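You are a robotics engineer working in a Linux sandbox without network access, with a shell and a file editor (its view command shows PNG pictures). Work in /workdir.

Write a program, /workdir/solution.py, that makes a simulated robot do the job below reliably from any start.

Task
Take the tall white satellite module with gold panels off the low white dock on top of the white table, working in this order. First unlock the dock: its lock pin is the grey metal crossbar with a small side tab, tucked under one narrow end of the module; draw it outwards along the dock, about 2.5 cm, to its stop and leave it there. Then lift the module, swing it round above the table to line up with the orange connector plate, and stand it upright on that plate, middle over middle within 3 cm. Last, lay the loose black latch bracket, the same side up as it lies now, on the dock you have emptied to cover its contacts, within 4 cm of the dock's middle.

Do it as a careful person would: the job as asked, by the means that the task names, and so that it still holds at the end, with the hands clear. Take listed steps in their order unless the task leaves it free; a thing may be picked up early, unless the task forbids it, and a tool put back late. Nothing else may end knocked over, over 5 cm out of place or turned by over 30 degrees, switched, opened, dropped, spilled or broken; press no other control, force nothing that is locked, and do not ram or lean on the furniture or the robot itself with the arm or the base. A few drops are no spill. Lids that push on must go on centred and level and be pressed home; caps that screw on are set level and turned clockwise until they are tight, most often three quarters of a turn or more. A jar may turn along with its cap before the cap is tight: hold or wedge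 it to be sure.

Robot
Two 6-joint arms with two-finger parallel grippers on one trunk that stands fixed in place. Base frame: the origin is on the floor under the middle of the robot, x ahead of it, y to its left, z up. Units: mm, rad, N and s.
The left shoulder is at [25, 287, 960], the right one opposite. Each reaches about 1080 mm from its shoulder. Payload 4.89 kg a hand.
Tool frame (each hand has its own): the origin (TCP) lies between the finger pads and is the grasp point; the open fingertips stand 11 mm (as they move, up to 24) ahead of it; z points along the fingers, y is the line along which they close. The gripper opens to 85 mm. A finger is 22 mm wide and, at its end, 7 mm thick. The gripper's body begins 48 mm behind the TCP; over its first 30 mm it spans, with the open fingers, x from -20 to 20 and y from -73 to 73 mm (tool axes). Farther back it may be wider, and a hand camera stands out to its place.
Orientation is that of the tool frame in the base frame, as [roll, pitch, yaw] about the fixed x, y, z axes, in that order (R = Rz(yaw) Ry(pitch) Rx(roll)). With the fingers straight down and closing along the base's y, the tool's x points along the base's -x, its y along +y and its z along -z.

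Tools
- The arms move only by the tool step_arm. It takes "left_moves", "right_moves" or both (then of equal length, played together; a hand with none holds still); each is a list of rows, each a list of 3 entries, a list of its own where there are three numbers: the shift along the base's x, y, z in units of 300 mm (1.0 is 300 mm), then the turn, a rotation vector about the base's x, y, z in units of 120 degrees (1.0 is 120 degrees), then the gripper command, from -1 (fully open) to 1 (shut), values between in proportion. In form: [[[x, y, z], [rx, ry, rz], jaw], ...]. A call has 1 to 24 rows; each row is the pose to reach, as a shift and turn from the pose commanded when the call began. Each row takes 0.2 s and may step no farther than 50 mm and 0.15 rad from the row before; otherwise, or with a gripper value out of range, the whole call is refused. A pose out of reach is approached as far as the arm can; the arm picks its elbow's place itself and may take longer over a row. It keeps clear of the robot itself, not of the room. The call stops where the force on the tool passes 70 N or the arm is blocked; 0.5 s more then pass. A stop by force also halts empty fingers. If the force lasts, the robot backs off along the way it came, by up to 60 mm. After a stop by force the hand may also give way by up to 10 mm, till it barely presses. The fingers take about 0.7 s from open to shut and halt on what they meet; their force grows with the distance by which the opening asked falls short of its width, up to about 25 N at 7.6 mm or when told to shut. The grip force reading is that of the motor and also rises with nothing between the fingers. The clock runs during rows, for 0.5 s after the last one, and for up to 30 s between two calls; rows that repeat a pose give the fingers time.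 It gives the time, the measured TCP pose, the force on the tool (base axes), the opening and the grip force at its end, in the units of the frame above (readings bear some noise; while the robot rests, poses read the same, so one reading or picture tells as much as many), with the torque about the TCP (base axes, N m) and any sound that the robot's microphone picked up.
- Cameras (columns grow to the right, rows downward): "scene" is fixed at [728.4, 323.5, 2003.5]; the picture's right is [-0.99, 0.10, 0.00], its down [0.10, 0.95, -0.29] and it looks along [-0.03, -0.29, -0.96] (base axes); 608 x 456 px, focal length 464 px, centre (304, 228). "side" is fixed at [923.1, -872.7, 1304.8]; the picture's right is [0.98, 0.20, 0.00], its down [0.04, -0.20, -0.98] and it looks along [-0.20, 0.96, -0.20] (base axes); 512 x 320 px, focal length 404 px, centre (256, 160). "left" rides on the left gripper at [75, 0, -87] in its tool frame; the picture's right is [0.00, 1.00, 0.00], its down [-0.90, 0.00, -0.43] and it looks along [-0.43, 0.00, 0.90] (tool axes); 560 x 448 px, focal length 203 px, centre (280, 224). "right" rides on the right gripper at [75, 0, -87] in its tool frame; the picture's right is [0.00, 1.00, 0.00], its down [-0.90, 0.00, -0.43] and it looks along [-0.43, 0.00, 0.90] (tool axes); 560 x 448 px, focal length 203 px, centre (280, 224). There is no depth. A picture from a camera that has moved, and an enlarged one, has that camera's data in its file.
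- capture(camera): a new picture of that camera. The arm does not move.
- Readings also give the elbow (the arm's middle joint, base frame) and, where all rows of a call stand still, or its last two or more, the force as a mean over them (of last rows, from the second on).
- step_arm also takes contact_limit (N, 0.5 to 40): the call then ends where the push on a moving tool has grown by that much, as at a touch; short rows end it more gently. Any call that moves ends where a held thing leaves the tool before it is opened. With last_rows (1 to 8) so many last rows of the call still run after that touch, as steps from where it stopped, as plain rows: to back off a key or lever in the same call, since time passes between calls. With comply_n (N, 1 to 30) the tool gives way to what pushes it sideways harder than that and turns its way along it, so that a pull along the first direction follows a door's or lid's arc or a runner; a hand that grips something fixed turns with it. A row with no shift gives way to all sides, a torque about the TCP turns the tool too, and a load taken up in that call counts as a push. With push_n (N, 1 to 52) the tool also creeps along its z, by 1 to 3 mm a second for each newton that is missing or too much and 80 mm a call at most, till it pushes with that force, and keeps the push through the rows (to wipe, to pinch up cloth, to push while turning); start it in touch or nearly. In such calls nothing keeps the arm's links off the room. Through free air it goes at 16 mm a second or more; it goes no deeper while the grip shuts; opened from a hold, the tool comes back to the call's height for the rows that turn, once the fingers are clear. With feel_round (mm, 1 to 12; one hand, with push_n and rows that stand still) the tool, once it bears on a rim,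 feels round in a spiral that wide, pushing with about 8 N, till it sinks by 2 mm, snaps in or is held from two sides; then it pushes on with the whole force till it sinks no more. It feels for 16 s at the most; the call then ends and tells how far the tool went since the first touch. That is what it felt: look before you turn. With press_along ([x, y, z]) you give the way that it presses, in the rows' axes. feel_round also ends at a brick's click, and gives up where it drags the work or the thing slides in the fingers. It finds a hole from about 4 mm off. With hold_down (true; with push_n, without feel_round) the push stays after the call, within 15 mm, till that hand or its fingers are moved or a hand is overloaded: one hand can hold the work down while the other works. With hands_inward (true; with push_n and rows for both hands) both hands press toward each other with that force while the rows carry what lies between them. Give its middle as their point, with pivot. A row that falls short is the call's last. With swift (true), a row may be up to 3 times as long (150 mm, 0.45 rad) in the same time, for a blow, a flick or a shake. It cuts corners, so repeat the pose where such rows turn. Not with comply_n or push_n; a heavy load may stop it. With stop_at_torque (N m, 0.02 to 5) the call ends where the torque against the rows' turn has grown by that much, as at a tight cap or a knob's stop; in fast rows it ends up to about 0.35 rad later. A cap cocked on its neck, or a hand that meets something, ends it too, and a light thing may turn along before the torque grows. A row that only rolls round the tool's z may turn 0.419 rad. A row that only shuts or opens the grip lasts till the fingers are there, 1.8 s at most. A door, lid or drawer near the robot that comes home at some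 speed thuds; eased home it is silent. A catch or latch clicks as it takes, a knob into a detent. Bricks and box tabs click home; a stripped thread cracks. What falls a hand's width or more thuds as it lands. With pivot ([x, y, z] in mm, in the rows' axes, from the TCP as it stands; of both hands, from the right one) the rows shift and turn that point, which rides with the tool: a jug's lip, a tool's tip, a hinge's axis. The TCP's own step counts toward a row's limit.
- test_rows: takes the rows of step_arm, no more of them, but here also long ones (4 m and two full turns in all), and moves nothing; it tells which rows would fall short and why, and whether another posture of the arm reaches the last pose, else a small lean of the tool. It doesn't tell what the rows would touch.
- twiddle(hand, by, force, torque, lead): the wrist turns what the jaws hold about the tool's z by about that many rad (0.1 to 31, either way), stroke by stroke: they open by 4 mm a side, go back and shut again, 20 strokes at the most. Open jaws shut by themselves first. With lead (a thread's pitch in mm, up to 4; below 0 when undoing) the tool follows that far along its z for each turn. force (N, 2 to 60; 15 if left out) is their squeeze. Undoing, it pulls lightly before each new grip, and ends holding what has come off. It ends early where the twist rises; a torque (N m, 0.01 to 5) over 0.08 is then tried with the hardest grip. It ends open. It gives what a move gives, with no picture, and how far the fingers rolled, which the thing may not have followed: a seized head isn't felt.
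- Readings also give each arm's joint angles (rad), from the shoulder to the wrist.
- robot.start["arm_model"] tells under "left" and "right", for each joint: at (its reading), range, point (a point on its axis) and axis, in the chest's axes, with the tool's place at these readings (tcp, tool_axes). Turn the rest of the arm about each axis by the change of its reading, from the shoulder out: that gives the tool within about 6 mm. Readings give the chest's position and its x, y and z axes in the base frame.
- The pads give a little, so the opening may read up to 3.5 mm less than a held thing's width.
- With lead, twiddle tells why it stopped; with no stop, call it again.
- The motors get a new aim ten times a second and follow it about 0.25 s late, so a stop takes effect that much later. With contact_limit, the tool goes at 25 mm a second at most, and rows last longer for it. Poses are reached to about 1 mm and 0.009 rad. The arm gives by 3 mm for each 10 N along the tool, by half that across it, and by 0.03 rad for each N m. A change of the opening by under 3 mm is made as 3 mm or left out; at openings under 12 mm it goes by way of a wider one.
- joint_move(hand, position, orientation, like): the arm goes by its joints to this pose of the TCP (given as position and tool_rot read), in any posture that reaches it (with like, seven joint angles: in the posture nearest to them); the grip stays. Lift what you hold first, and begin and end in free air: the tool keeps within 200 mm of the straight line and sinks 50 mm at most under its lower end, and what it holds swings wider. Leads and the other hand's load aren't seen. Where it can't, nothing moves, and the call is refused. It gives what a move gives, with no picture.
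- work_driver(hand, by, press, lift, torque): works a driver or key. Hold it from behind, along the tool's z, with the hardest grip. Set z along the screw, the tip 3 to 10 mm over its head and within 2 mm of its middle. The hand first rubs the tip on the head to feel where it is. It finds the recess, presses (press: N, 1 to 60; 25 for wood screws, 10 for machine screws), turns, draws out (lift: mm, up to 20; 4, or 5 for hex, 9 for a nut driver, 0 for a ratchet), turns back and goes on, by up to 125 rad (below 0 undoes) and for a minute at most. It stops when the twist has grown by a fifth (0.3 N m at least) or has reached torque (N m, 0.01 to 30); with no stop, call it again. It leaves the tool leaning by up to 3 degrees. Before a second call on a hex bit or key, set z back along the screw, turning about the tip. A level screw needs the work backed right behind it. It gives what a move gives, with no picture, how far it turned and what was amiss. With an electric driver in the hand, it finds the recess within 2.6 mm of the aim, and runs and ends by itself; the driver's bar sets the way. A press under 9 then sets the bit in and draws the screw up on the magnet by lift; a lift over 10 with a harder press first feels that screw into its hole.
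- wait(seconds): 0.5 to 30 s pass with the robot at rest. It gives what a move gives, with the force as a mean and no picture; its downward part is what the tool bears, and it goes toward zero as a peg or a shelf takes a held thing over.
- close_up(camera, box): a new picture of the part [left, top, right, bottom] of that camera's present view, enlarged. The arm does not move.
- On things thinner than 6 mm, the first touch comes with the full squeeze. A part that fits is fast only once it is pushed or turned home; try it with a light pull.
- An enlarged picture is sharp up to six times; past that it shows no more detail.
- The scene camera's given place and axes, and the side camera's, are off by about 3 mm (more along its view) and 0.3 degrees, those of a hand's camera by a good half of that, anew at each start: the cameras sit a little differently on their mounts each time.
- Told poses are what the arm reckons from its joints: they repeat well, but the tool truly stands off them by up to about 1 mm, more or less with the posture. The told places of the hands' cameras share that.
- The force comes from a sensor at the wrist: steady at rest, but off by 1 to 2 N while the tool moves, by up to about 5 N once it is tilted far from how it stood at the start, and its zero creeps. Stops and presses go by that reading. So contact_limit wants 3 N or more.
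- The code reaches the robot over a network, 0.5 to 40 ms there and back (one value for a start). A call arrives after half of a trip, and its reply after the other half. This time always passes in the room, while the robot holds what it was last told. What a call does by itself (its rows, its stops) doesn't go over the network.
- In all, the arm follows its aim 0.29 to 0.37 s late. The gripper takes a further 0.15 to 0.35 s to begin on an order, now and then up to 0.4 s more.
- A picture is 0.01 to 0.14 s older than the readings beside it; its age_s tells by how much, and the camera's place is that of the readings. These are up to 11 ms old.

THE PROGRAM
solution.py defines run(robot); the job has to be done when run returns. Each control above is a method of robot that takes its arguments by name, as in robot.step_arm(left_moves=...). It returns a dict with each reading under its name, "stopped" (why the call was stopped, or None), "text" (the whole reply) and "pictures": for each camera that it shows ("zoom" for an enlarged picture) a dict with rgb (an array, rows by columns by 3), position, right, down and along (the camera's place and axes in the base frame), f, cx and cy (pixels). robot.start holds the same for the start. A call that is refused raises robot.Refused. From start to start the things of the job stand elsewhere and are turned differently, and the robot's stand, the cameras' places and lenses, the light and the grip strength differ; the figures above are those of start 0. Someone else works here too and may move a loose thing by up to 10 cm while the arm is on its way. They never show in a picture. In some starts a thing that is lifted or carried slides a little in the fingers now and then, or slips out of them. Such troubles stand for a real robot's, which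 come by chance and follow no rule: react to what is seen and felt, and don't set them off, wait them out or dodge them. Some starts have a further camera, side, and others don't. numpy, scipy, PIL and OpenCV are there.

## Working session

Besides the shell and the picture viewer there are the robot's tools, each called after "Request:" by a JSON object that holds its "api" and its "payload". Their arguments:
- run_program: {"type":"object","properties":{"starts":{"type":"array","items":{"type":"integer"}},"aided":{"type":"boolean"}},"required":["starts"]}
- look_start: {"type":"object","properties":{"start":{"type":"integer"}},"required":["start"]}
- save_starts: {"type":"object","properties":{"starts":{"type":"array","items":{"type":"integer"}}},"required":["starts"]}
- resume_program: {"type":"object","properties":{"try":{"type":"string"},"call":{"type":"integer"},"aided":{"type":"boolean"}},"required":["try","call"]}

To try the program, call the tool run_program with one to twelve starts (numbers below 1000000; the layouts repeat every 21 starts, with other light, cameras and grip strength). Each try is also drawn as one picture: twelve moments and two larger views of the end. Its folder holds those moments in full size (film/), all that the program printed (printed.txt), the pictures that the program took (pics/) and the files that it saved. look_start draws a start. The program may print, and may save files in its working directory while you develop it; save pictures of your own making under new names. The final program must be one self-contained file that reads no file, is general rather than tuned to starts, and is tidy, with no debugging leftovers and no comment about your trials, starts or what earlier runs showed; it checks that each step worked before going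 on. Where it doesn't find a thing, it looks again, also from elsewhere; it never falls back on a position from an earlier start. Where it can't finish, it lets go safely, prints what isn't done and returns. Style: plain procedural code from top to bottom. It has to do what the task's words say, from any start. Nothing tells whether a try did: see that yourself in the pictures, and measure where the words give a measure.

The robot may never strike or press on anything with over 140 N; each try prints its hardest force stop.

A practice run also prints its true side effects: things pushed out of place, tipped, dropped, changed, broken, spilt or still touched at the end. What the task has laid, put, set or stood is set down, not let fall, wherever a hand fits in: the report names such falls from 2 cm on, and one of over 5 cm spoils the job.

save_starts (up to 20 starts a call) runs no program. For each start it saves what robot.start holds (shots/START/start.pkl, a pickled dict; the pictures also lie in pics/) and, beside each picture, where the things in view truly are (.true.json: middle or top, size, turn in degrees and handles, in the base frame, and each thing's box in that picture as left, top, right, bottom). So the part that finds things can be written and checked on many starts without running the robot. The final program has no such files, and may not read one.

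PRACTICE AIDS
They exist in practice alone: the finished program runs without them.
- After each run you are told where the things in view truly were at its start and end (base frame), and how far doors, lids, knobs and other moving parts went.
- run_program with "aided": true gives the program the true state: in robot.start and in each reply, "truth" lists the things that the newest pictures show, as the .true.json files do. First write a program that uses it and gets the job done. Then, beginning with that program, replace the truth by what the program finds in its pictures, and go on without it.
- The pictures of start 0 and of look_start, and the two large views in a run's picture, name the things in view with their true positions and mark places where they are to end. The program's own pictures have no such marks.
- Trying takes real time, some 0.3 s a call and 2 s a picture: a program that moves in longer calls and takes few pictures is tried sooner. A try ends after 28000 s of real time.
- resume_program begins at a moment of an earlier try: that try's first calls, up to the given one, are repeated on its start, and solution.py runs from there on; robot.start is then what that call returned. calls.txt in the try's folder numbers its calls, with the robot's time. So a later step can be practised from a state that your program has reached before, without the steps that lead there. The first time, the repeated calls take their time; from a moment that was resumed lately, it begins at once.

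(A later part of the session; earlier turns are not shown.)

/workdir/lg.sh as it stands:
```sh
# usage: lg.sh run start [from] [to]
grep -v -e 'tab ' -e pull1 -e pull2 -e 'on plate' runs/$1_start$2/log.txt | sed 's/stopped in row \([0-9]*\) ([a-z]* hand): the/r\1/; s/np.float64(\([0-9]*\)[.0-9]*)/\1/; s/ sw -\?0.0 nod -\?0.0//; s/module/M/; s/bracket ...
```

Request:
{"api": "run_program", "payload": {"starts": [505,506,507,508,509,510,511,512,513,514,515,519]}}

```text
start 505: the program ran to its end; ended at 238 s after 100 calls; force stops 0; side effects: none; picture: runs/093_start505/film.png
truly, at the start (base frame, mm): corner dock lock pin middle [859.0, 37.0, 985.0], slid to 26.0 (shut 0.0, open 26.0); satellite module middle [892.0, 94.0, 1100.0], turned -107.0 degrees; spare connector plate middle [812.0, 670.0, 942.0], turned -78.0 degrees; small latch bracket middle [699.0, 144.0, 930.0], turned -107.0 degrees; corner dock middle [892.0, 94.0, 956.0], turned -107.0 degrees
truly, at the end (base frame, mm): corner dock lock pin middle [852.0, 12.0, 985.0], slid to -0.0 (shut 0.0, open 26.0); satellite module middle [824.0, 671.0, 1072.0], turned -78.0 degrees; spare connector plate middle [812.0, 670.0, 942.0], turned -78.0 degrees; small latch bracket middle [895.0, 91.0, 1005.0], turned -118.0 degrees; corner dock middle [892.0, 94.0, 956.0], turned -107.0 degrees
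truly, parts that move: corner dock lock pin slides from 0 (shut) to 26 (open) mm: 26 at the start, -0 to 26 on the way, -0 at the end; corner dock contact block slides from 0 (shut) to 3 (open) mm: -0 at the start, -0 to -0 on the way, -0 at the end

start 506: the program ran to its end; ended at 262 s after 108 calls; force stops 0; side effects: none; picture: runs/093_start506/film.png
truly, at the start (base frame, mm): corner dock lock pin middle [860.0, -246.0, 985.0], slid to 26.0 (shut 0.0, open 26.0); satellite module middle [892.0, -189.0, 1100.0], turned -107.0 degrees; spare connector plate middle [779.0, 361.0, 942.0], turned -50.0 degrees; small latch bracket middle [634.0, -242.0, 930.0], turned -177.0 degrees; corner dock middle [892.0, -189.0, 956.0], turned -107.0 degrees
truly, at the end (base frame, mm): corner dock lock pin middle [852.0, -271.0, 985.0], slid to -0.0 (shut 0.0, open 26.0); satellite module middle [788.0, 369.0, 1072.0], turned -50.0 degrees; spare connector plate middle [779.0, 361.0, 942.0], turned -50.0 degrees; small latch bracket middle [894.0, -188.0, 1005.0], turned 73.0 degrees; corner dock middle [892.0, -189.0, 956.0], turned -107.0 degrees
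truly, parts that move: corner dock lock pin slides from 0 (shut) to 26 (open) mm: 26 at the start, -0 to 26 on the way, -0 at the end; corner dock contact block slides from 0 (shut) to 3 (open) mm: -0 at the start, -0 to 1.6 on the way, -0 at the end

start 507: the program ran to its end; ended at 238 s after 107 calls; force stops 0; side effects: none; picture: runs/093_start507/film.png
truly, at the start (base frame, mm): corner dock lock pin middle [1001.0, -246.0, 985.0], slid to 26.0 (shut 0.0, open 26.0); satellite module middle [1034.0, -189.0, 1100.0], turned -107.0 degrees; spare connector plate middle [967.0, 184.0, 942.0], turned -72.0 degrees; small latch bracket middle [832.0, -214.0, 930.0], turned -153.0 degrees; corner dock middle [1034.0, -189.0, 956.0], turned -107.0 degrees
truly, at the end (base frame, mm): corner dock lock pin middle [993.0, -271.0, 985.0], slid to -0.0 (shut 0.0, open 26.0); satellite module middle [979.0, 188.0, 1072.0], turned -72.0 degrees; spare connector plate middle [967.0, 184.0, 942.0], turned -72.0 degrees; small latch bracket middle [1036.0, -188.0, 1005.0], turned -107.0 degrees; corner dock middle [1034.0, -189.0, 956.0], turned -107.0 degrees
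truly, parts that move: corner dock lock pin slides from 0 (shut) to 26 (open) mm: 26 at the start, -0 to 26 on the way, -0 at the end; corner dock contact block slides from 0 (shut) to 3 (open) mm: -0 at the start, -0 to 2 on the way, -0 at the end

start 508: the program ran to its end; ended at 361 s after 113 calls; force stops 0; side effects: module tipped; module on the floor; module was dropped, not set down; picture: runs/093_start508/film.png
truly, at the start (base frame, mm): corner dock lock pin middle [860.0, -246.0, 985.0], slid to 26.0 (shut 0.0, open 26.0); satellite module middle [892.0, -189.0, 1100.0], turned -107.0 degrees; spare connector plate middle [764.0, 268.0, 942.0], turned -32.0 degrees; small latch bracket middle [747.0, -30.0, 930.0], turned -180.0 degrees; corner dock middle [892.0, -189.0, 956.0], turned -107.0 degrees
truly, at the end (base frame, mm): corner dock lock pin middle [852.0, -271.0, 985.0], slid to 0.2 (shut 0.0, open 26.0); satellite module middle [405.0, 39.0, 60.0], turned -81.0 degrees; spare connector plate middle [765.0, 271.0, 942.0], turned -31.0 degrees; small latch bracket middle [775.0, -56.0, 930.0], turned 146.0 degrees; corner dock middle [892.0, -189.0, 956.0], turned -107.0 degrees
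truly, parts that move: corner dock lock pin slides from 0 (shut) to 26 (open) mm: 26 at the start, -0 to 26 on the way, 0.2 at the end; corner dock contact block slides from 0 (shut) to 3 (open) mm: -0 at the start, -0 to -0 on the way, -0 at the end
Stopped: the module was not found. Not done: stand the module on the plate; lay the bracket on the dock; check that the module still stands on the plate

start 509: the program ran to its end; ended at 162 s after 74 calls; force stops 0; side effects: none; picture: runs/093_start509/film.png
truly, at the start (base frame, mm): corner dock lock pin middle [832.0, 383.0, 985.0], slid to 26.0 (shut 0.0, open 26.0); satellite module middle [815.0, 447.0, 1100.0], turned -62.0 degrees; spare connector plate middle [474.0, 581.0, 942.0], turned -52.0 degrees; small latch bracket middle [717.0, 267.0, 930.0], turned 67.0 degrees; corner dock middle [815.0, 447.0, 956.0], turned -62.0 degrees
truly, at the end (base frame, mm): corner dock lock pin middle [844.0, 360.0, 985.0], slid to -0.0 (shut 0.0, open 26.0); satellite module middle [484.0, 585.0, 1072.0], turned -52.0 degrees; spare connector plate middle [474.0, 581.0, 942.0], turned -52.0 degrees; small latch bracket middle [817.0, 444.0, 1005.0], turned 118.0 degrees; corner dock middle [815.0, 447.0, 956.0], turned -62.0 degrees
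truly, parts that move: corner dock lock pin slides from 0 (shut) to 26 (open) mm: 26 at the start, -0 to 26 on the way, -0 at the end; corner dock contact block slides from 0 (shut) to 3 (open) mm: -0 at the start, -0 to -0 on the way, -0 at the end

start 510: the program ran to its end; ended at 308 s after 110 calls; force stops 0; side effects: none; picture: runs/093_start510/film.png
truly, at the start (base frame, mm): corner dock lock pin middle [859.0, -246.0, 985.0], slid to 26.0 (shut 0.0, open 26.0); satellite module middle [892.0, -189.0, 1100.0], turned -107.0 degrees; spare connector plate middle [700.0, 91.0, 942.0], turned -30.0 degrees; small latch bracket middle [692.0, -188.0, 930.0], turned -34.0 degrees; corner dock middle [892.0, -189.0, 956.0], turned -107.0 degrees
truly, at the end (base frame, mm): corner dock lock pin middle [852.0, -271.0, 985.0], slid to 0.0 (shut 0.0, open 26.0); satellite module middle [706.0, 101.0, 1072.0], turned -31.0 degrees; spare connector plate middle [700.0, 91.0, 942.0], turned -30.0 degrees; small latch bracket middle [890.0, -188.0, 1005.0], turned 73.0 degrees; corner dock middle [892.0, -189.0, 956.0], turned -107.0 degrees
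truly, parts that move: corner dock lock pin slides from 0 (shut) to 26 (open) mm: 26 at the start, -0 to 26 on the way, 0 at the end; corner dock contact block slides from 0 (shut) to 3 (open) mm: -0 at the start, -0 to -0 on the way, -0 at the end
Stopped: the bracket was not found. Not done: lay the bracket on the dock; check that the module still stands on the plate

start 511: the program ran to its end; ended at 157 s after 74 calls; force stops 0; side effects: none; picture: runs/093_start511/film.png
truly, at the start (base frame, mm): corner dock lock pin middle [789.0, -529.0, 985.0], slid to 26.0 (shut 0.0, open 26.0); satellite module middle [822.0, -472.0, 1100.0], turned -107.0 degrees; spare connector plate middle [813.0, 3.0, 942.0], turned -110.0 degrees; small latch bracket middle [632.0, -398.0, 930.0], turned -21.0 degrees; corner dock middle [822.0, -472.0, 956.0], turned -107.0 degrees
truly, at the end (base frame, mm): corner dock lock pin middle [781.0, -554.0, 985.0], slid to -0.0 (shut 0.0, open 26.0); satellite module middle [825.0, -2.0, 1072.0], turned -110.0 degrees; spare connector plate middle [813.0, 3.0, 942.0], turned -110.0 degrees; small latch bracket middle [822.0, -471.0, 1005.0], turned 73.0 degrees; corner dock middle [822.0, -472.0, 956.0], turned -107.0 degrees
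truly, parts that move: corner dock lock pin slides from 0 (shut) to 26 (open) mm: 26 at the start, -0 to 26 on the way, -0 at the end; corner dock contact block slides from 0 (shut) to 3 (open) mm: -0 at the start, -0 to -0 on the way, -0 at the end

start 512: the program ran to its end; ended at 179 s after 79 calls; force stops 0; side effects: none; picture: runs/093_start512/film.png
truly, at the start (base frame, mm): corner dock lock pin middle [932.0, 183.0, 985.0], slid to 26.0 (shut 0.0, open 26.0); satellite module middle [915.0, 247.0, 1100.0], turned -62.0 degrees; spare connector plate middle [585.0, 409.0, 942.0], turned -67.0 degrees; small latch bracket middle [732.0, 95.0, 930.0], turned 163.0 degrees; corner dock middle [915.0, 247.0, 956.0], turned -62.0 degrees
truly, at the end (base frame, mm): corner dock lock pin middle [944.0, 160.0, 985.0], slid to -0.0 (shut 0.0, open 26.0); satellite module middle [595.0, 412.0, 1072.0], turned -67.0 degrees; spare connector plate middle [585.0, 409.0, 942.0], turned -67.0 degrees; small latch bracket middle [916.0, 245.0, 1005.0], turned 117.0 degrees; corner dock middle [915.0, 247.0, 956.0], turned -62.0 degrees
truly, parts that move: corner dock lock pin slides from 0 (shut) to 26 (open) mm: 26 at the start, -0 to 26 on the way, -0 at the end; corner dock contact block slides from 0 (shut) to 3 (open) mm: -0 at the start, -0 to -0 on the way, -0 at the end

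start 513: the program ran to its end; ended at 173 s after 75 calls; force stops 0; side effects: none; picture: runs/093_start513/film.png
truly, at the start (base frame, mm): corner dock lock pin middle [859.0, -459.0, 985.0], slid to 26.0 (shut 0.0, open 26.0); satellite module middle [892.0, -401.0, 1100.0], turned -107.0 degrees; spare connector plate middle [774.0, 88.0, 942.0], turned -81.0 degrees; small latch bracket middle [680.0, -312.0, 930.0], turned -23.0 degrees; corner dock middle [892.0, -401.0, 956.0], turned -107.0 degrees
truly, at the end (base frame, mm): corner dock lock pin middle [852.0, -483.0, 985.0], slid to -0.0 (shut 0.0, open 26.0); satellite module middle [785.0, 89.0, 1072.0], turned -80.0 degrees; spare connector plate middle [774.0, 88.0, 942.0], turned -81.0 degrees; small latch bracket middle [894.0, -398.0, 1005.0], turned 73.0 degrees; corner dock middle [892.0, -401.0, 956.0], turned -107.0 degrees
truly, parts that move: corner dock lock pin slides from 0 (shut) to 26 (open) mm: 26 at the start, -0 to 26 on the way, -0 at the end; corner dock contact block slides from 0 (shut) to 3 (open) mm: -0 at the start, -0 to -0 on the way, -0 at the end

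start 514: the program ran to its end; ended at 286 s after 126 calls; force stops 0; side effects: none; picture: runs/093_start514/film.png
truly, at the start (base frame, mm): corner dock lock pin middle [930.0, -105.0, 985.0], slid to 26.0 (shut 0.0, open 26.0); satellite module middle [963.0, -48.0, 1100.0], turned -107.0 degrees; spare connector plate middle [855.0, 360.0, 942.0], turned -119.0 degrees; small latch bracket middle [800.0, 28.0, 930.0], turned -154.0 degrees; corner dock middle [963.0, -48.0, 956.0], turned -107.0 degrees
truly, at the end (base frame, mm): corner dock lock pin middle [922.0, -130.0, 985.0], slid to -0.0 (shut 0.0, open 26.0); satellite module middle [863.0, 355.0, 1072.0], turned -120.0 degrees; spare connector plate middle [855.0, 359.0, 942.0], turned -119.0 degrees; small latch bracket middle [965.0, -48.0, 1005.0], turned -106.0 degrees; corner dock middle [963.0, -48.0, 956.0], turned -107.0 degrees
truly, parts that move: corner dock lock pin slides from 0 (shut) to 26 (open) mm: 26 at the start, -0 to 26 on the way, -0 at the end; corner dock contact block slides from 0 (shut) to 3 (open) mm: -0 at the start, -0 to 2.1 on the way, -0 at the end

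start 515: the program ran to its end; ended at 173 s after 75 calls; force stops 0; side effects: none; picture: runs/093_start515/film.png
truly, at the start (base frame, mm): corner dock lock pin middle [733.0, 18.0, 985.0], slid to 26.0 (shut 0.0, open 26.0); satellite module middle [797.0, 35.0, 1100.0], turned -152.0 degrees; spare connector plate middle [903.0, 341.0, 942.0], turned -127.0 degrees; small latch bracket middle [559.0, 158.0, 930.0], turned 162.0 degrees; corner dock middle [797.0, 35.0, 956.0], turned -152.0 degrees; connector plate middle [597.0, -230.0, 942.0], turned -92.0 degrees
truly, at the end (base frame, mm): corner dock lock pin middle [710.0, 6.0, 985.0], slid to -0.0 (shut 0.0, open 26.0); satellite module middle [911.0, 332.0, 1072.0], turned -127.0 degrees; spare connector plate middle [903.0, 341.0, 942.0], turned -127.0 degrees; small latch bracket middle [796.0, 38.0, 1005.0], turned 28.0 degrees; corner dock middle [797.0, 35.0, 956.0], turned -152.0 degrees
truly, parts that move: corner dock lock pin slides from 0 (shut) to 26 (open) mm: 26 at the start, -0 to 26 on the way, -0 at the end; corner dock contact block slides from 0 (shut) to 3 (open) mm: -0 at the start, -0 to -0 on the way, -0 at the end

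start 519: the program ran to its end; ended at 256 s after 112 calls; force stops 0; side effects: none; picture: runs/093_start519/film.png
truly, at the start (base frame, mm): corner dock lock pin middle [1001.0, -246.0, 985.0], slid to 26.0 (shut 0.0, open 26.0); satellite module middle [1034.0, -189.0, 1100.0], turned -107.0 degrees; spare connector plate middle [942.0, 350.0, 942.0], turned 40.0 degrees; small latch bracket middle [813.0, -115.0, 930.0], turned 178.0 degrees; corner dock middle [1034.0, -189.0, 956.0], turned -107.0 degrees
truly, at the end (base frame, mm): corner dock lock pin middle [993.0, -271.0, 985.0], slid to -0.0 (shut 0.0, open 26.0); satellite module middle [944.0, 347.0, 1089.0], turned -134.0 degrees; spare connector plate middle [942.0, 350.0, 942.0], turned 40.0 degrees; small latch bracket middle [1036.0, -185.0, 1005.0], turned 72.0 degrees; corner dock middle [1034.0, -189.0, 956.0], turned -107.0 degrees
truly, parts that move: corner dock lock pin slides from 0 (shut) to 26 (open) mm: 26 at the start, -0 to 26 on the way, -0 at the end; corner dock contact block slides from 0 (shut) to 3 (open) mm: -0 at the start, -0 to 0.8 on the way, -0 at the end
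```

View /workdir/runs/092_start477/film.png

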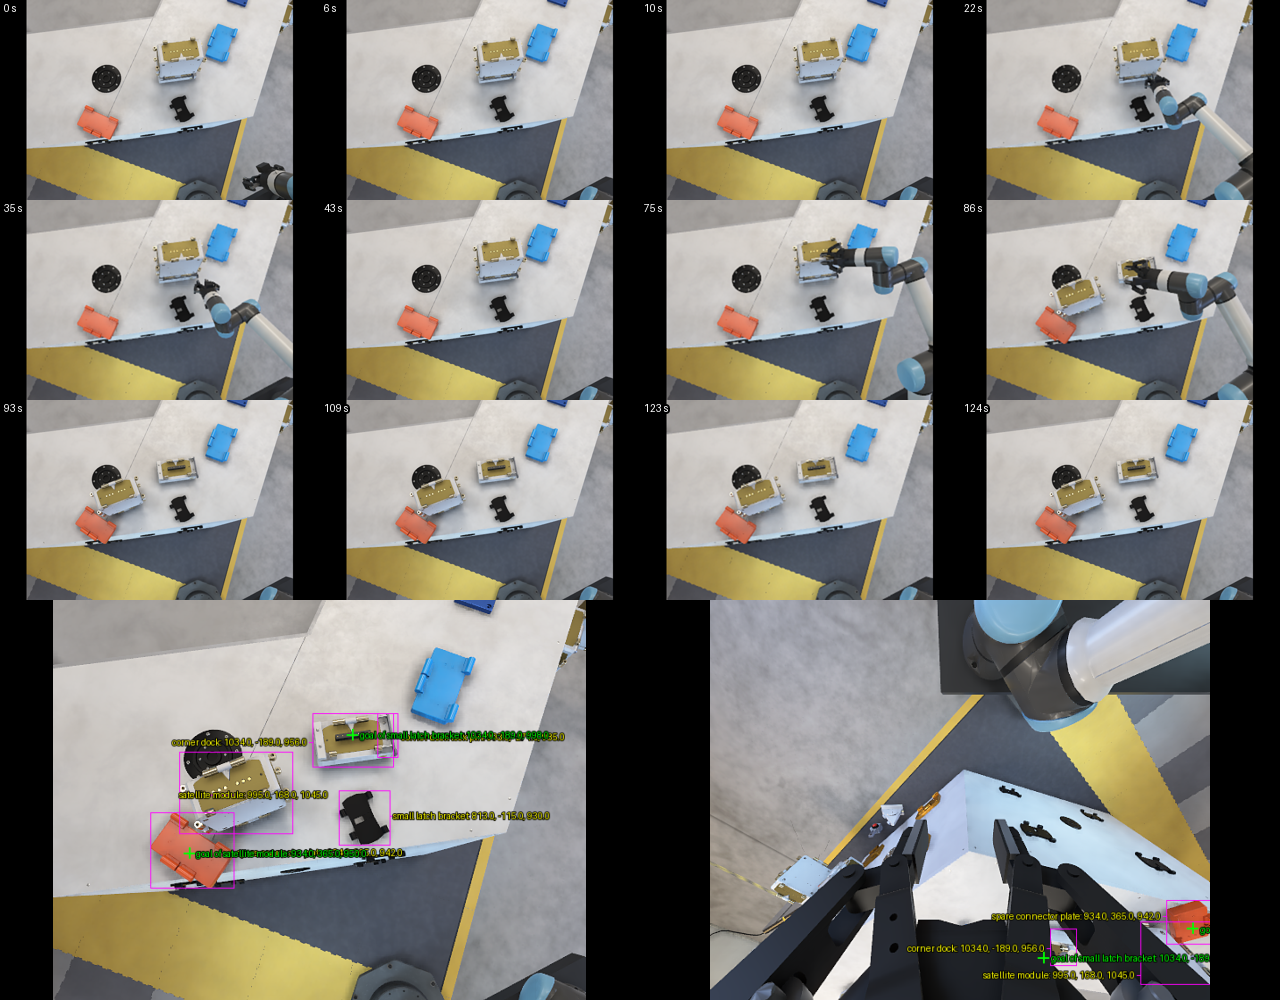

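```bash
cd /workdir; sh lg.sh 093 510 | tail -40; echo ------; sh lg.sh 093 508 | cut -c1-220 | head -90
```

```text
80s miss R [-0.2 -0.7  0.7] 0.50 | F[0, -1, -14] op 24.8 N 42.1 
87s touch R -0.90 | F[0, -1, -12] op 24.8 N 41.9 r13 forc
87s watch M R [705.8 99.8 947.6 yaw -31.2 sw 0.1 nod -0.0] 0.98 slid [-1.1  0.4 -0.3] -1.60
88s rolled R | F[0, 1, -10] op 24.8 N 42.0 
90s watch M R [705.4 99.3 947.9 yaw -31.3 sw -0.0 nod -0.2] 0.96 slid [-1.9 -0.8 -0.2] -1.80
90s stood R [-0.8 0.4 0.8 yaw -0.6 sw -0.0 nod -0.2] | F[-1, 0, -10] op 24.8 N 41.5 r5 force
90s release R [703.0 92.6 944.8 yaw -30.9 sw -0.2 nod -0.1] | F[-1, 0, -10] op 24.8 N 41.5 r5 force
110s inspect M L [705.8 102.3 950.8 yaw -30.7 sw -0.2 nod 0.1] 0.83
122s inspect B R [692.6 -188.0 919.9 yaw -34.3 sw 0.0 nod -0.1] 0.99
122s B on dock [57.6 -189.0 0.0 yaw 73.0]
122s plan (8, [('r', (5.0, 0))]) 10 [890.1 -189.5 993.0 yaw 72.6]
136s last look R [-2.4 -0.8 0.4 yaw 0.1 sw -0.0 nod 0.1] 0.84 | F[1, 0, 0] op 85.2 N 0.0 
142s waist shut R | F[0, 0, 0] op 68.4 N 41.7 
165s laid R [-0.7  0.2  0.7] | F[0, 0, 1] op 68.4 N 41.8 r11 forc
170s inspect B R [883.8 -186.0 996.9 yaw 74.5] 0.34
170s inspect B R [883.8 -186.0 996.9 yaw 74.5] 0.34
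170s inspect askew B R [883.1 -185.1 1004.7 yaw 71.5 sw 6.7 nod 7.7] 0.52
180s sighting B scene [892.5 -184.5 993.0 yaw 72.7] 0.83
187s inspect B R [886.3 -187.3 998.7 yaw 68.0 sw 0.1 nod 0.0] 0.33
187s inspect B R [886.3 -187.3 998.7 yaw 68.0 sw 0.1 nod 0.0] 0.33
187s inspect askew B R [883.4 -185.3 1003.2 yaw 71.5 sw 7.5 nod 8.0] 0.50
187s sighting B scene [897.6 -173.7 920.0 yaw 71.5] 0.32
193s sighting B R [1161.4 355.3 935.9 yaw 71.8 sw -30.6 nod 14.4] 0.43
193s sighting B R [839.0 -171.4 1006.5 yaw 60.8 sw -41.8 nod 17.2] 0.41
222s sighting B L [886.9 -187.3 995.3 yaw 72.6 sw -0.8 nod -0.2] 0.94
253s inspect B R [883.1 -186.1 996.4 yaw 73.8 sw -0.8 nod -0.2] 0.32
253s inspect B R [883.1 -186.1 996.4 yaw 73.8 sw -0.8 nod -0.2] 0.32
253s inspect askew B R [890.6 -188.4 997.0 yaw -107.3 sw 4.8 nod 0.3] 0.52
253s sighting B L [816.9 -767.8 1018.7 yaw 152.2 sw 37.7 nod -4.4] 0.48
262s sighting B R [890.1 -186.0 993.0 yaw 72.9] 0.67
280s inspect B R [883.0 -185.2 1000.1 yaw 73.6 sw 0.1 nod -0.0] 0.33
280s inspect B R [883.0 -185.2 1000.1 yaw 73.6 sw 0.1 nod -0.0] 0.33
280s inspect askew B R [883.3 -185.2 1003.9 yaw 71.5 sw 7.8 nod 7.6] 0.53
280s sighting B R [895.9 -181.8 986.0 yaw 73.6 sw -1.4 nod -0.8] 0.62
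286s inspect B R [886.3 -186.6 990.7 yaw 75.7 sw -12.8 nod -14.8] 0.37
286s inspect B R [886.3 -186.6 990.7 yaw 75.7 sw -12.8 nod -14.8] 0.37
286s inspect askew B R [882.5 -184.5 1005.2 yaw 71.4 sw 5.2 nod 8.5] 0.49
297s sighting B L [944.5 847.9 960.2 yaw 128.1 sw -20.9 nod 6.4] 0.26
297s sighting B L [966.3 867.1 920.0 yaw -44.8] 0.22
306s STOPPED the B was not found
------
6s sighting M scene [891.5 -187.6 975.0 yaw -107.4] 0.93
8s sighting plate scene [763.5 271.0 920.0 yaw -32.4] 0.95
8s sighting B scene [746.6 -27.8 920.0 yaw -179.9] 1.00
15s inspect M R [892.8 -187.0 975.4 yaw -107.0 sw -0.1 nod -0.0] 0.98
37s inspect M R [892.0 -187.3 975.5 yaw -107.1 sw -0.1 nod -0.1] 0.98
41s sighting plate scene [763.5 271.0 920.0 yaw -32.4] 0.95
41s plan (147, [('r', (25, -20, 0, 7)), ('l', (30, 10, 0, 7))]) None [675.2 -214.5 920.0 yaw -107.0]
66s narrow R | F[0, -1, 1] op 27.9 N 0.1 
70s deep R 1.00 | F[-1, 0, 0] op 27.9 N 0.0 r14 forc
71s bar shut R -0.40 | F[-2, 0, 1] op 24.8 N 27.2 
78s    !! R 60.00 r10 held thing L the tool; the commanded pose is now the measured one [0.   0.16 1.24 1.78 1.33 1.87] | F[1, 0, 0] op 0.0 N 22.6 stopped in row 10 
78s release R [710.0 -226.4 1006.5 yaw -107.4 sw -0.3 nod -0.4] | F[1, 0, 0] op 0.0 N 22.6 r10 held
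85s sighting M scene [717.0 10.1 920.0 yaw 136.5] 0.86
97s inspect M L [725.8 -0.1 925.2 yaw 137.9 sw 0.1 nod 3.1] 0.54
97s inspect M L [663.7 15.9 932.3 yaw 144.9 sw -0.4 nod -0.2] 0.37
97s inspect askew M L [694.4 -19.1 917.7 yaw -38.4 sw 10.0 nod -0.6] 0.62
109s sighting M scene [717.0 10.1 920.0 yaw 136.5] 0.85
120s inspect M L [726.2 0.3 925.1 yaw 138.0 sw 0.1 nod 3.2] 0.59
120s inspect M L [733.8 3.1 922.4 yaw 146.2 sw -0.0 nod -0.7] 0.50
120s inspect askew M L [729.1 3.2 932.3 yaw -43.1 sw -3.9 nod -3.1] 0.61
132s sighting plate scene [763.4 271.3 920.0 yaw -32.4] 0.96
132s plan (103, [('l', (25, -20, 0, 7))]) 1 [763.4 271.3 964.5 yaw 142.6]
156s narrow L | F[-4, 0, 3] op 27.9 N 2.0 
158s deep L -3.40 | F[-3, -1, 0] op 27.9 N 2.0 r9 force 
159s bar shut L -0.40 | F[-3, 2, 2] op 24.8 N 27.7 
167s    !! L 36.60 r16 held thing left the tool; the commanded pose is now the measured one [-0.11  0.52  0.71  1.29  1.11 -0.69] | F[-1, 2, -2] op 0.0 N 22.2 stoppe
167s release L [771.6 235.0 990.1 yaw 142.5 sw -0.5 nod 0.4] | F[-1, 2, -2] op 0.0 N 22.2 r16 held 
169s    !! L 0.10 heard: thud, thud [-0.11  0.52  0.71  1.29  1.11 -0.69] | F[-1, 2, -2] op 47.7 N 0.1 
174s sighting M scene [889.6 -180.2 748.4 yaw 72.7 sw -1.1 nod -1.6] 0.88
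210s inspect M R [848.4 -172.8 785.9 yaw 90.7 sw 4.2 nod 0.6] 0.27
210s inspect M R [883.3 -206.3 776.7 yaw 79.8 sw -1.9 nod -1.3] 0.27
210s inspect askew M R [465.9 -39.2 932.0 yaw 64.4 sw -6.9 nod -4.0] 0.00
215s sighting M scene [889.9 -180.2 748.3 yaw 72.7 sw -1.1 nod -1.6] 0.88
250s inspect M R [874.0 -174.1 774.2 yaw 85.9 sw 0.9 nod -1.0] 0.27
250s inspect M R [895.6 -149.4 772.6 yaw 72.3 sw -2.8 nod -0.2] 0.25
250s inspect askew M R [467.3 -41.5 932.0 yaw 64.4 sw -6.9 nod -4.0] 0.00
250s sighting M scene [888.8 -153.8 920.0 yaw 72.5] 0.40
254s sighting M R [611.4 66.2 1011.5 yaw -148.2 sw 3.3 nod 37.5] 0.40
254s sighting M R [620.7 83.6 1004.2 yaw -149.6 sw 5.0 nod 39.8] 0.39
272s sighting M L [472.4 240.3 990.6 yaw -134.2 sw -5.9 nod -7.3] 0.67
290s inspect M L [472.4 240.3 990.6 yaw -134.2 sw -5.9 nod -7.3] 0.00
290s inspect M L [461.8 188.2 961.3 yaw -134.3 sw -15.6 nod -0.3] 0.15
290s inspect askew M L [370.0 409.6 1065.7 yaw 34.0 sw -37.7 nod -14.5] 0.39
290s sighting M L [459.8 243.9 978.6 yaw -134.1 sw -3.4 nod -8.3] 0.62
293s inspect M L [459.8 243.9 978.6 yaw -134.1 sw -3.4 nod -8.3] 0.00
293s inspect M L [448.2 259.5 936.6 yaw -140.6 sw -5.1 nod -9.0] 0.12
293s inspect askew M L [360.9 394.0 1047.0 yaw 21.2 sw -44.1 nod -3.5] 0.33
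302s sighting M R [654.9 -759.8 1058.7 yaw 178.1 sw 21.4 nod -31.7] 0.15
302s sighting M R [646.0 -753.7 1063.8 yaw 176.8 sw 21.4 nod -33.2] 0.15
327s sighting M L [753.8 733.9 1036.6 yaw 37.1 sw 12.4 nod -30.1] 0.48
327s sighting M L [636.5 726.6 1041.1 yaw -132.6 sw -1.6 nod 39.4] 0.45
360s STOPPED the M was not found
```

```bash
cd /workdir; wc -l src/*; cat src/e_task*
```

```text
  364 src/a_motion.py
  209 src/b_vision.py
  104 src/c_find.py
  273 src/d_plan.py
  455 src/e_task.py
    7 src/x_br.py
   27 src/x_dock.py
   18 src/x_drop.py
   35 src/x_grip.py
   18 src/x_lag.py
    3 src/x_n.py
   23 src/x_peek.py
    8 src/x_r.py
   20 src/x_res.py
   21 src/x_seat.py
   44 src/x_stand.py
   24 src/x_views.py
   29 src/z_log.py
 1682 total


# ---------------------------------------------------------------- close looks

def nearest_hands(pose):
    return HANDS if pose[1, 3] > 0 else HANDS[::-1]


def wall_view(hand, module):
    """The direction from which a hand best sees the markers in one of the module's walls."""
    across = module[:3, 1] * np.sign(module[:3, 1] @ (ARM_BASE * MIRROR[hand] - module[:3, 3]))
    return across + 0.4 * Z


def inspect(job, name):
    """Measures a thing at rest with a hand's camera. False if it is not where it was thought to be."""
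    pose = job.things[name]
    for hand in nearest_hands(pose):
        park(job, OTHER[hand])
        view = (wall_view(hand, pose), 400) if name == 'module' else (np.array([-0.4, 0, 1]), 320, ['module'])
        if viewpoint(job, hand, spot(pose, 0, 0, SIZE[name][2] / 2), *view):
            picture = snap(job, hand, corners(pose, SIZE[name], 25))
            groups = [[guess] for guess in twisted(pose, (0, -3, 3))]
            for span in (21, 54):
                seen, share = search(picture, name, groups, span, upright=name != 'module' and tilt_of(pose) < 1.5)
                log(job, 'inspect', name, hand, seen, share)
                if share > 0.6:
                    break
            if share < 0.6 and name != 'plate':
                askew, better = askew_fit(picture, name, pose)
                log(job, 'inspect askew', name, hand, askew, better)
                if better > 0.65:
                    seen, share = askew, better
            if share > 0.5:
                job.things[name] = standing(name, seen)
            return share > 0.5
    raise Trouble(f'no camera could be brought to the {name}')


def measure(job, name, plausible=lambda pose: True):
    """Brings a thing's pose up to date, searching for it if it has moved."""
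    poses = sightings(job, name)
    while not (inspect(job, name) and plausible(job.things[name])):
        job.things[name] = next(poses)
    return job.things[name]


# ---------------------------------------------------------------- step 1: the lock pin

TAB = np.array([84.0, -69.5, 73.0])     # the lock pin's tab in the dock's frame, while locked
PIN_TRAVEL = 26.0


def pin_grip(job):
    """A hand, and its pose for pinching the tab from the side, camera underneath."""
    dock = job.things['dock']
    for slope, hand in product((45, 40, 50, 35, 55), nearest_hands(dock)):
        z = Y * np.sin(np.radians(slope)) - Z * np.cos(np.radians(slope))
        pose = pointing(TAB - 17 * z, z, -Y)
        stations = dock @ np.array([pose @ shift(0, 0, -STAND_OFF), pose, shift(PIN_TRAVEL + 9) @ pose])
        if arm_room(job, hand, stations, ['dock', 'module']).min() > 4:
            return hand, pose
    raise Trouble('no arm reaches the lock pin')


def unlock(job):
    hand, pose = pin_grip(job)
    dock = job.things['dock']
    park(job, OTHER[hand])
    drawn = 0.0
    for short in (0, 3, -2, 5):
        grip = dock @ shift(drawn) @ pose @ shift(0, 0, -short)
        job.jaw[hand] = 40
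        travel(job, hand, grip @ shift(0, 0, -STAND_OFF))
        follow(job, hand, [grip @ shift(0, 0, -20)], 20)
        follow(job, hand, [grip], 4, contact_limit=6)
        set_jaw(job, hand, 0)
        squeeze = job.reading[hand + '_finger_force']
        log(job, 'tab', hand)
        at_stop = False
        if 4.5 < opening(job, hand) < 12:
            follow(job, hand, [shift(*(PIN_TRAVEL - 6 - drawn) * dock[:3, 0]) @ tool(job, hand)], 4, contact_limit=20)
            log(job, 'pull1', hand)
            at_stop = not follow(job, hand, [shift(*14 * dock[:3, 0]) @ tool(job, hand)], 1, contact_limit=5)
            drawn = spot(inverse(dock) @ tool(job, hand))[0] - TAB[0]
            at_stop = at_stop and drawn > PIN_TRAVEL - 5 and 4.5 < opening(job, hand) < 12
            log(job, 'pull2', hand, drawn)
        if at_stop:     # the tab may spring back as the pinch ends, so one finger pushes it home
            set_jaw(job, hand, 18)
            follow(job, hand, [shift(*10 * dock[:3, 0]) @ tool(job, hand)], 1, contact_limit=3)
            log(job, 'pull2 nudge', hand, spot(inverse(dock) @ tool(job, hand))[0] - TAB[0] - drawn)
        set_jaw(job, hand, 36)
        follow(job, hand, [tool(job, hand) @ shift(0, 0, -STAND_OFF)], 20)
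        if at_stop:
            job.grips = {'module': module_grips(squeeze), 'bracket': bracket_grips()}
            return
    raise Trouble('the lock pin is not drawn to its stop')


# ---------------------------------------------------------------- carrying

# The hanging module would swing aside at a touch that the wrist cannot feel, so only the bracket feels its way.
GAIT = {'module': dict(pace=22), 'bracket': dict(pace=10, contact_limit=15)}


def open_for(job, hand, name, grip):
    """Readies the hand for a grip: its fingers open as it travels."""
    job.load, job.width = name, grip.width
    job.jaw[hand] = min(grip.width + 22, 85)


def holds(job, hand):
    return abs(opening(job, hand) - job.width) < 9


def carry(job, hand, way, pace, **options):
    """Moves the held thing. False if it has left the fingers."""
    if not follow(job, hand, way, pace, **options) and holds(job, hand):
        raise Trouble(f'the arm was stopped while carrying the {job.load}')
    return holds(job, hand)


def progress(job, hand, way):
    """The number of the way's pose that the tool is nearest to."""
    return np.linalg.norm((way - tool(job, hand)) * [200, 200, 200, 1], axis=(1, 2)).argmin()


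def transfer(job, hand, way):
    """Carries the held thing along its way, and on higher up if it is stopped. If that does
    not help, it is brought back. False if it has not arrived."""
    if follow(job, hand, way, **GAIT[job.load]) or not holds(job, hand):
        return holds(job, hand)
    log(job, 'blocked', hand)
    done = progress(job, hand, way)
    way = np.array([*way[:done + 1], *shift(0, 0, 25) @ np.array([tool(job, hand), *way[done:]])])
    if follow(job, hand, way[done + 1:], 10, contact_limit=15) or not holds(job, hand):
        return holds(job, hand)
    log(job, 'blocked again', hand)
    carry(job, hand, way[max(progress(job, hand, way) - 1, 0)::-1], 10, contact_limit=30)
    return False


def release(job, hand):
    """Lets go and backs away."""
    set_jaw(job, hand, min(job.width + 22, 85))
    job.holder = None
    here = tool(job, hand)
    follow(job, hand, [here @ shift(0, 0, -STAND_OFF) if job.load == 'module' else shift(0, 0, 45) @ here], 15)


def put_down(job, hand):
    """Sets down what the hand still holds, right where it is, and lets go."""
    if job.holder and holds(job, hand):
        follow(job, hand, [shift(0, 0, -160) @ tool(job, hand)], 4, contact_limit=4)
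        if job.load == 'module':
            roll_upright(job, hand, EDGE)
    release(job, hand)


# ---------------------------------------------------------------- step 2: the module

def lean_of(pose):
    """By how much the module's top leans towards its +y (its swing) and towards its +x (its nod)."""
    return np.degrees([np.arctan2(-pose[2, 1], pose[2, 2]), -np.arcsin(pose[2, 0])])


def grip_bar(job, hand, grip):
    """Shuts the fingers on the module's bar, as deep as they go. False if they do not sit well."""
    stand = job.things['module']
    pose, inward = stand @ grip.pose, stand[:3, :3] @ grip.inward
    open_for(job, hand, 'module', grip)
    travel(job, hand, stand @ grip.take[0])
    follow(job, hand, [pose @ shift(0, 0, -22)], 20)
    if not follow(job, hand, [shift(*-7 * inward) @ pose], 4, contact_limit=5):
        log(job, 'early touch', hand)
        return False
    set_jaw(job, hand, grip.width + 2.5)
    log(job, 'narrow', hand)
    follow(job, hand, [shift(*7 * inward) @ pose], 1, contact_limit=6)
    log(job, 'deep', hand, round(inward @ gap(pose, tool(job, hand))[0], 1))
    for _ in range(4):
        set_jaw(job, hand, 0)
        log(job, 'bar shut', hand, round(opening(job, hand) - grip.width, 1))
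        if opening(job, hand) < grip.width + 0.2:
            return holds(job, hand)
        job.jaw[hand] = grip.width + 4
        here = tool(job, hand)
        send(job, hand, [here] * 4 + [shift(*-inward * (1 + 1.3 * (opening(job, hand) - grip.width))) @ here])
    return False


def take_module(job, hand, grip):
    """Takes the module by its bar, tips it and lifts it. False if it is not held."""
    if not grip_bar(job, hand, grip):
        return False
    job.holder, job.in_hand = hand, inverse(grip.pose)
    stand = job.things['module']
    swing, nod = lean_of(stand)
    righted = level(*spot(stand, *EDGE) + 1.3 * abs(nod) * Z, yaw_of(stand)) @ shift(*-EDGE)
    way = [righted @ pose for pose in grip.take[2:-1] if lean_of(pose @ job.in_hand)[0] > swing]
    return carry(job, hand, [*way, lifted(grip, stand) @ grip.carried], 5, contact_limit=30)


def watch(job, hand, grip, with_plate):
    """The other hand's look at the held module, and at the plate under it: their poses as that camera
    sees them (None for a thing that is not there)."""
    held, plate = tool(job, hand) @ job.in_hand, job.things['plate']
    wanted = [corners(held, SIZE['module'], 30)] + [corners(plate, SIZE['plate'], 15)] * with_plate
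    picture = snap(job, OTHER[hand], np.vstack(wanted))
    nods = [held @ about(BAR, grip.pose[:3, 1], nod) for nod in (0, -3, 3, -6, 6, -9, 9, -13, 13)]
    groups = [[nod @ leaning(BAR, swing) for swing in range(-10, 23, 2)] for nod in nods]
    module, share = search(picture, 'module', groups, 12, upright=False)
    rel = inverse(tool(job, hand) @ inverse(grip.pose)) @ module
    log(job, 'watch', 'module', hand, module, share, 'slid', np.round(spot(rel, *BAR) - BAR, 1), round(lean_of(rel)[0], 1))
    if share < 0.5:
        return None, None
    job.in_hand = inverse(tool(job, hand)) @ module
    if not with_plate:
        return module, None
    picture['in_front'] = corners(module, (215, 112, 250))
    for span, twists in ((21, (-3, 0, 3)), (102, range(-20, 21, 5))):
        seen, share = search(picture, 'plate', [twisted(plate, twists)], span)
        log(job, 'watch', 'plate', hand, seen, share)
        if share > 0.65:
            break
    if share < 0.45 or abs(seen[2, 3] - TABLE) > 12:
        return module, None
    job.things['plate'] = level(*seen[:2, 3], TABLE, yaw_of(seen))
    return module, seen


def look_at_seat(job, hand, grip, end, goal):
    """The held module's pose in the frame of its seat on the plate, or else of its end pose on the table."""
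    module, plate = watch(job, hand, grip, goal is not None)
    if module is None or goal is not None and plate is None:
        return None
    return inverse(end if goal is None else level(*plate[:3, 3], yaw_of(plate)) @ SEATS[goal][0]) @ module


def line_up(job, hand, grip, end, goal, edge, over, play):
    """Brings the held module's lowest edge over its place, shifted by over, to within play.
    Gives the module's pose in that place's frame, or None."""
    for looks in range(8):
        off = look_at_seat(job, hand, grip, end, goal)
        if off is None:
            break
        miss = np.add(edge, over) + 75 * abs(off[2, 0]) * Z - spot(off, *edge)
        log(job, 'miss', hand, np.round(miss, 1), round(-yaw_of(off), 1))
        limit = play * (1 + looks / 7)
        twist = -yaw_of(off) if abs(yaw_of(off)) > 0.6 * limit else 0
        if not twist and np.all(np.abs(miss) < limit * np.array([1.5, 1, 3])):
            return off
        aim = tool(job, hand) @ job.in_hand @ inverse(off) @ shift(*miss) @ about(spot(off, *edge), Z, twist) @ off
        poses = [aim @ about(BAR, X, more) @ inverse(job.in_hand) for more in range(0, 13, 4)]
        poses = [pose for pose in poses if arm_room(job, hand, pose, ['module'], ['module']) > 0]
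        if not poses or not carry(job, hand, poses[:1], 10):
            break
    return None


def roll_upright(job, hand, edge):
    """Rolls the module upright about the edge it has landed on, and lets it bear on its foot.
    Gives the way the hand rolled."""
    here = tool(job, hand)
    module = here @ job.in_hand
    swing, nod = lean_of(module)
    pivot = np.add(edge, [75 * np.sign(nod), 0, 0])
    leans = np.linspace((swing, nod), 0, 9)
    rolls = [module @ inverse(leaning(pivot, swing, nod)) @ leaning(pivot, *lean) @ inverse(module) for lean in leans]
    way, bar = np.array(rolls) @ here, spot(module, *BAR)
    if arm_room(job, hand, np.array([*way, way[-1] @ shift(0, 0, -STAND_OFF)]), ['module'], ['module']).min() < 0:
        way = [shift(*spot(roll, *bar) - bar) @ here for roll in rolls]
        log(job, 'plain roll')
    follow(job, hand, way, 6)
    log(job, 'rolled', hand)
    follow(job, hand, [shift(0, 0, -7) @ tool(job, hand)], 1, contact_limit=5)
    return list(way)


def stand_module(job, hand, grip, end, goal):
    """Stands the hovering module at its end pose, on a seat of the plate or on the table, under the other
    hand's eye. It hangs aslant, so it is landed on its lowest edge and rolled upright. False if that fails."""
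    edge, aside, height, play = {None: (EDGE, 0, 14, 4), 0: ((0, 42, 0), 0, 27, 1.5)}.get(goal, (EDGE, 1, 12, 1.5))
    job.things['module'] = tool(job, hand) @ job.in_hand
    ahead = joints(hand, end @ np.array(grip.put))
    if not viewpoint(job, OTHER[hand], spot(end, 0, 0, 120), wall_view(OTHER[hand], end), 430, others=ahead):
        log(job, 'no viewpoint')
        return False
    for along in (0, 2.5, -2.5, 5, -5):
        off = line_up(job, hand, grip, end, goal, edge, (along, aside, height), play)
        if off is None:
            return False
        way = [tool(job, hand)]
        seat = way[0] @ job.in_hand @ inverse(off)
        drop = spot(off, *edge)[2] - 75 * abs(off[2, 0])
        in_air = (follow(job, hand, [shift(0, 0, 5 - drop) @ way[0]], 2, contact_limit=4)
                  and follow(job, hand, [shift(0, 0, -10 - drop) @ way[0]], 0.7, contact_limit=3))
        log(job, 'touch', hand, round(tool(job, hand)[2, 3] - way[0][2, 3] + drop, 1))
        landed = not in_air and way[0][2, 3] - tool(job, hand)[2, 3] > drop - 7
        if landed and watch(job, hand, grip, False)[0] is not None:
            way += roll_upright(job, hand, edge)
            module = watch(job, hand, grip, False)[0]
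            off = None if module is None else inverse(seat) @ module
            log(job, 'stood', hand, off)
            if off is not None and tilt_of(off) < 4 and abs(off[2, 3]) < 7 and abs(off[1, 3]) < (8 if goal else 20):
                job.things['module'] = end
                return True
        if not holds(job, hand) or not carry(job, hand, way[::-1], 6):
            return False
    return False


def module_is_seated(job):
    pose = inverse(job.things['plate']) @ job.things['module']
    log(job, 'module on plate', pose)
    lined_up = abs(wrap(2 * yaw_of(pose))) < 20
    return np.hypot(*pose[:2, 3]) < 24 and 18 < pose[2, 3] < 52 and tilt_of(pose) < 4 and lined_up


def move_module(job):
    """Takes the module to the plate, and takes it again from wherever it lands if it slips out."""
    prices, fell = [cost for _, cost in SEATS], False

    def seats():
        return [(job.things['plate'] @ pose, price) for (pose, _), price in zip(SEATS, prices)]

    for _ in range(10):
        start = measure(job, 'module')
        if module_is_seated(job) and not fell:
            return
        plate_in_view = box_distance(start[None, :3, 3], job.things['plate'], SIZE['plate']) > 40
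        if plate_in_view:
            locate(job, 'plate')
        hand, grip, way, end, goal = plan(job, 'module', seats())
        log(job, 'plan', job.note, goal, end)
        park(job, OTHER[hand])
        held = take_module(job, hand, grip)
        for _ in range(4):
            held = held and transfer(job, hand, way)
            before = job.things['plate']
            if not held or stand_module(job, hand, grip, end, goal) or not holds(job, hand):
                break
            log(job, 'back', hand)
            park(job, OTHER[hand])
            held = transfer(job, hand, way[::-1])
            job.things['module'] = start
            if held:
                if plate_in_view:
                    locate(job, 'plate')
                if goal is not None and np.linalg.norm(gap(before, job.things['plate'])[0]) < 15:
                    prices[goal] += 100
                _, _, way, end, goal = plan(job, 'module', seats(), (hand, grip))
                log(job, 'plan', job.note, goal, end)
                park(job, OTHER[hand])
        else:
            raise Trouble('the module cannot be stood on the plate')
        log(job, 'release', hand, tool(job, hand) @ inverse(grip.carried))
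        fell = job.holder and not holds(job, hand)
        if job.things['module'] is end:
            release(job, hand)
        else:
            put_down(job, hand)
            grip.cost += 10
            locate(job, 'module')
    raise Trouble('the module is not standing on the plate')


# ---------------------------------------------------------------- step 3: the bracket

def take_bracket(job, hand, grip):
    """Takes the bracket after a last look at it, and lifts it. False if it is not held."""
    stand = job.things['bracket']
    open_for(job, hand, 'bracket', grip)
    travel(job, hand, stand @ grip.take[0])
    picture = snap(job, hand, corners(stand, SIZE['bracket'], 25))
    seen, share = search(picture, 'bracket', [[stand]], 15)
    log(job, 'last look', hand, inverse(stand) @ seen, share)
    if share < 0.5:
        return False
    stand = shift(*gap(stand, seen)[0][:2]) @ stand
    deeper = 5 if tilt_of(stand) > 3 else 0
    pose = stand @ shift(0, 0, -deeper) @ grip.pose
    follow(job, hand, [stand @ shift(0, 0, 30) @ grip.pose], 20)
    follow(job, hand, [pose], 4, contact_limit=5)
    if np.linalg.norm(gap(tool(job, hand), pose)[0]) > 6 + deeper:
        log(job, 'early touch', hand, np.round(gap(tool(job, hand), pose)[0], 1))
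        return False
    set_jaw(job, hand, 0)
    log(job, 'waist shut', hand)
    if not holds(job, hand):
        return False
    job.holder = hand
    up = lifted(grip, stand)
    return carry(job, hand, [shift(*gap(stand, up)[0]) @ pose, up @ grip.pose], 8)


def bracket_is_laid(job):
    pose = inverse(job.things['dock']) @ job.things['bracket']
    log(job, 'bracket on dock', pose)
    return np.hypot(*pose[:2, 3]) < 27 and pose[2, 3] > 55 and tilt_of(pose) < 6 and abs(pose[0, 0]) > 0.75


def move_bracket(job):
    """Takes the bracket to the dock, and takes it again from wherever it lands if it slips out."""
    for _ in range(14):
        measure(job, 'bracket')
        if bracket_is_laid(job):
            return
        hand, grip, way, end, goal = plan(job, 'bracket', [(job.things['dock'] @ pose, cost) for pose, cost in BEDS])
        log(job, 'plan', job.note, goal, end)
        park(job, OTHER[hand])
        if take_bracket(job, hand, grip) and transfer(job, hand, way):
            follow(job, hand, [shift(0, 0, -5) @ end @ grip.pose], 2, contact_limit=4)
            log(job, 'laid', hand, np.round(gap(end @ grip.pose, tool(job, hand))[0], 1))
            job.things['bracket'] = end
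            release(job, hand)
        else:
            put_down(job, hand)
            grip.cost += 10
            locate(job, 'bracket')
    raise Trouble('the bracket is not lying on the dock')


# ---------------------------------------------------------------- the job

def survey(job):
    """Finds the things. The dock is hidden under the module, which stands squarely on it."""
    for name in ('module', 'plate', 'bracket'):
        locate(job, name)
    clutter(job)
    module = measure(job, 'module', lambda pose: tilt_of(pose) < 4 and abs(pose[2, 3] - DOCKED) < 10)
    job.things['dock'] = level(*module[:2, 3], TABLE, yaw_of(module))


def run(robot):
    job = begin(robot)
    steps = [(survey, 'find the things'),
             (unlock, 'unlock the dock'),
             (move_module, 'stand the module on the plate'),
             (move_bracket, 'lay the bracket on the dock'),
             (move_module, 'check that the module still stands on the plate')]
    try:
        while steps:
            steps[0][0](job)
            steps.pop(0)
    except (Trouble, robot.Refused) as trouble:
        print(f'Stopped: {trouble}. Not done:', '; '.join(text for _, text in steps))
        log(job, 'STOPPED', trouble)
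    try:
        if job.holder:
            put_down(job, job.holder)
        for hand in HANDS:
            park(job, hand)
    except (Trouble, robot.Refused) as trouble:
        print(f'The arms are not parked: {trouble}')
```

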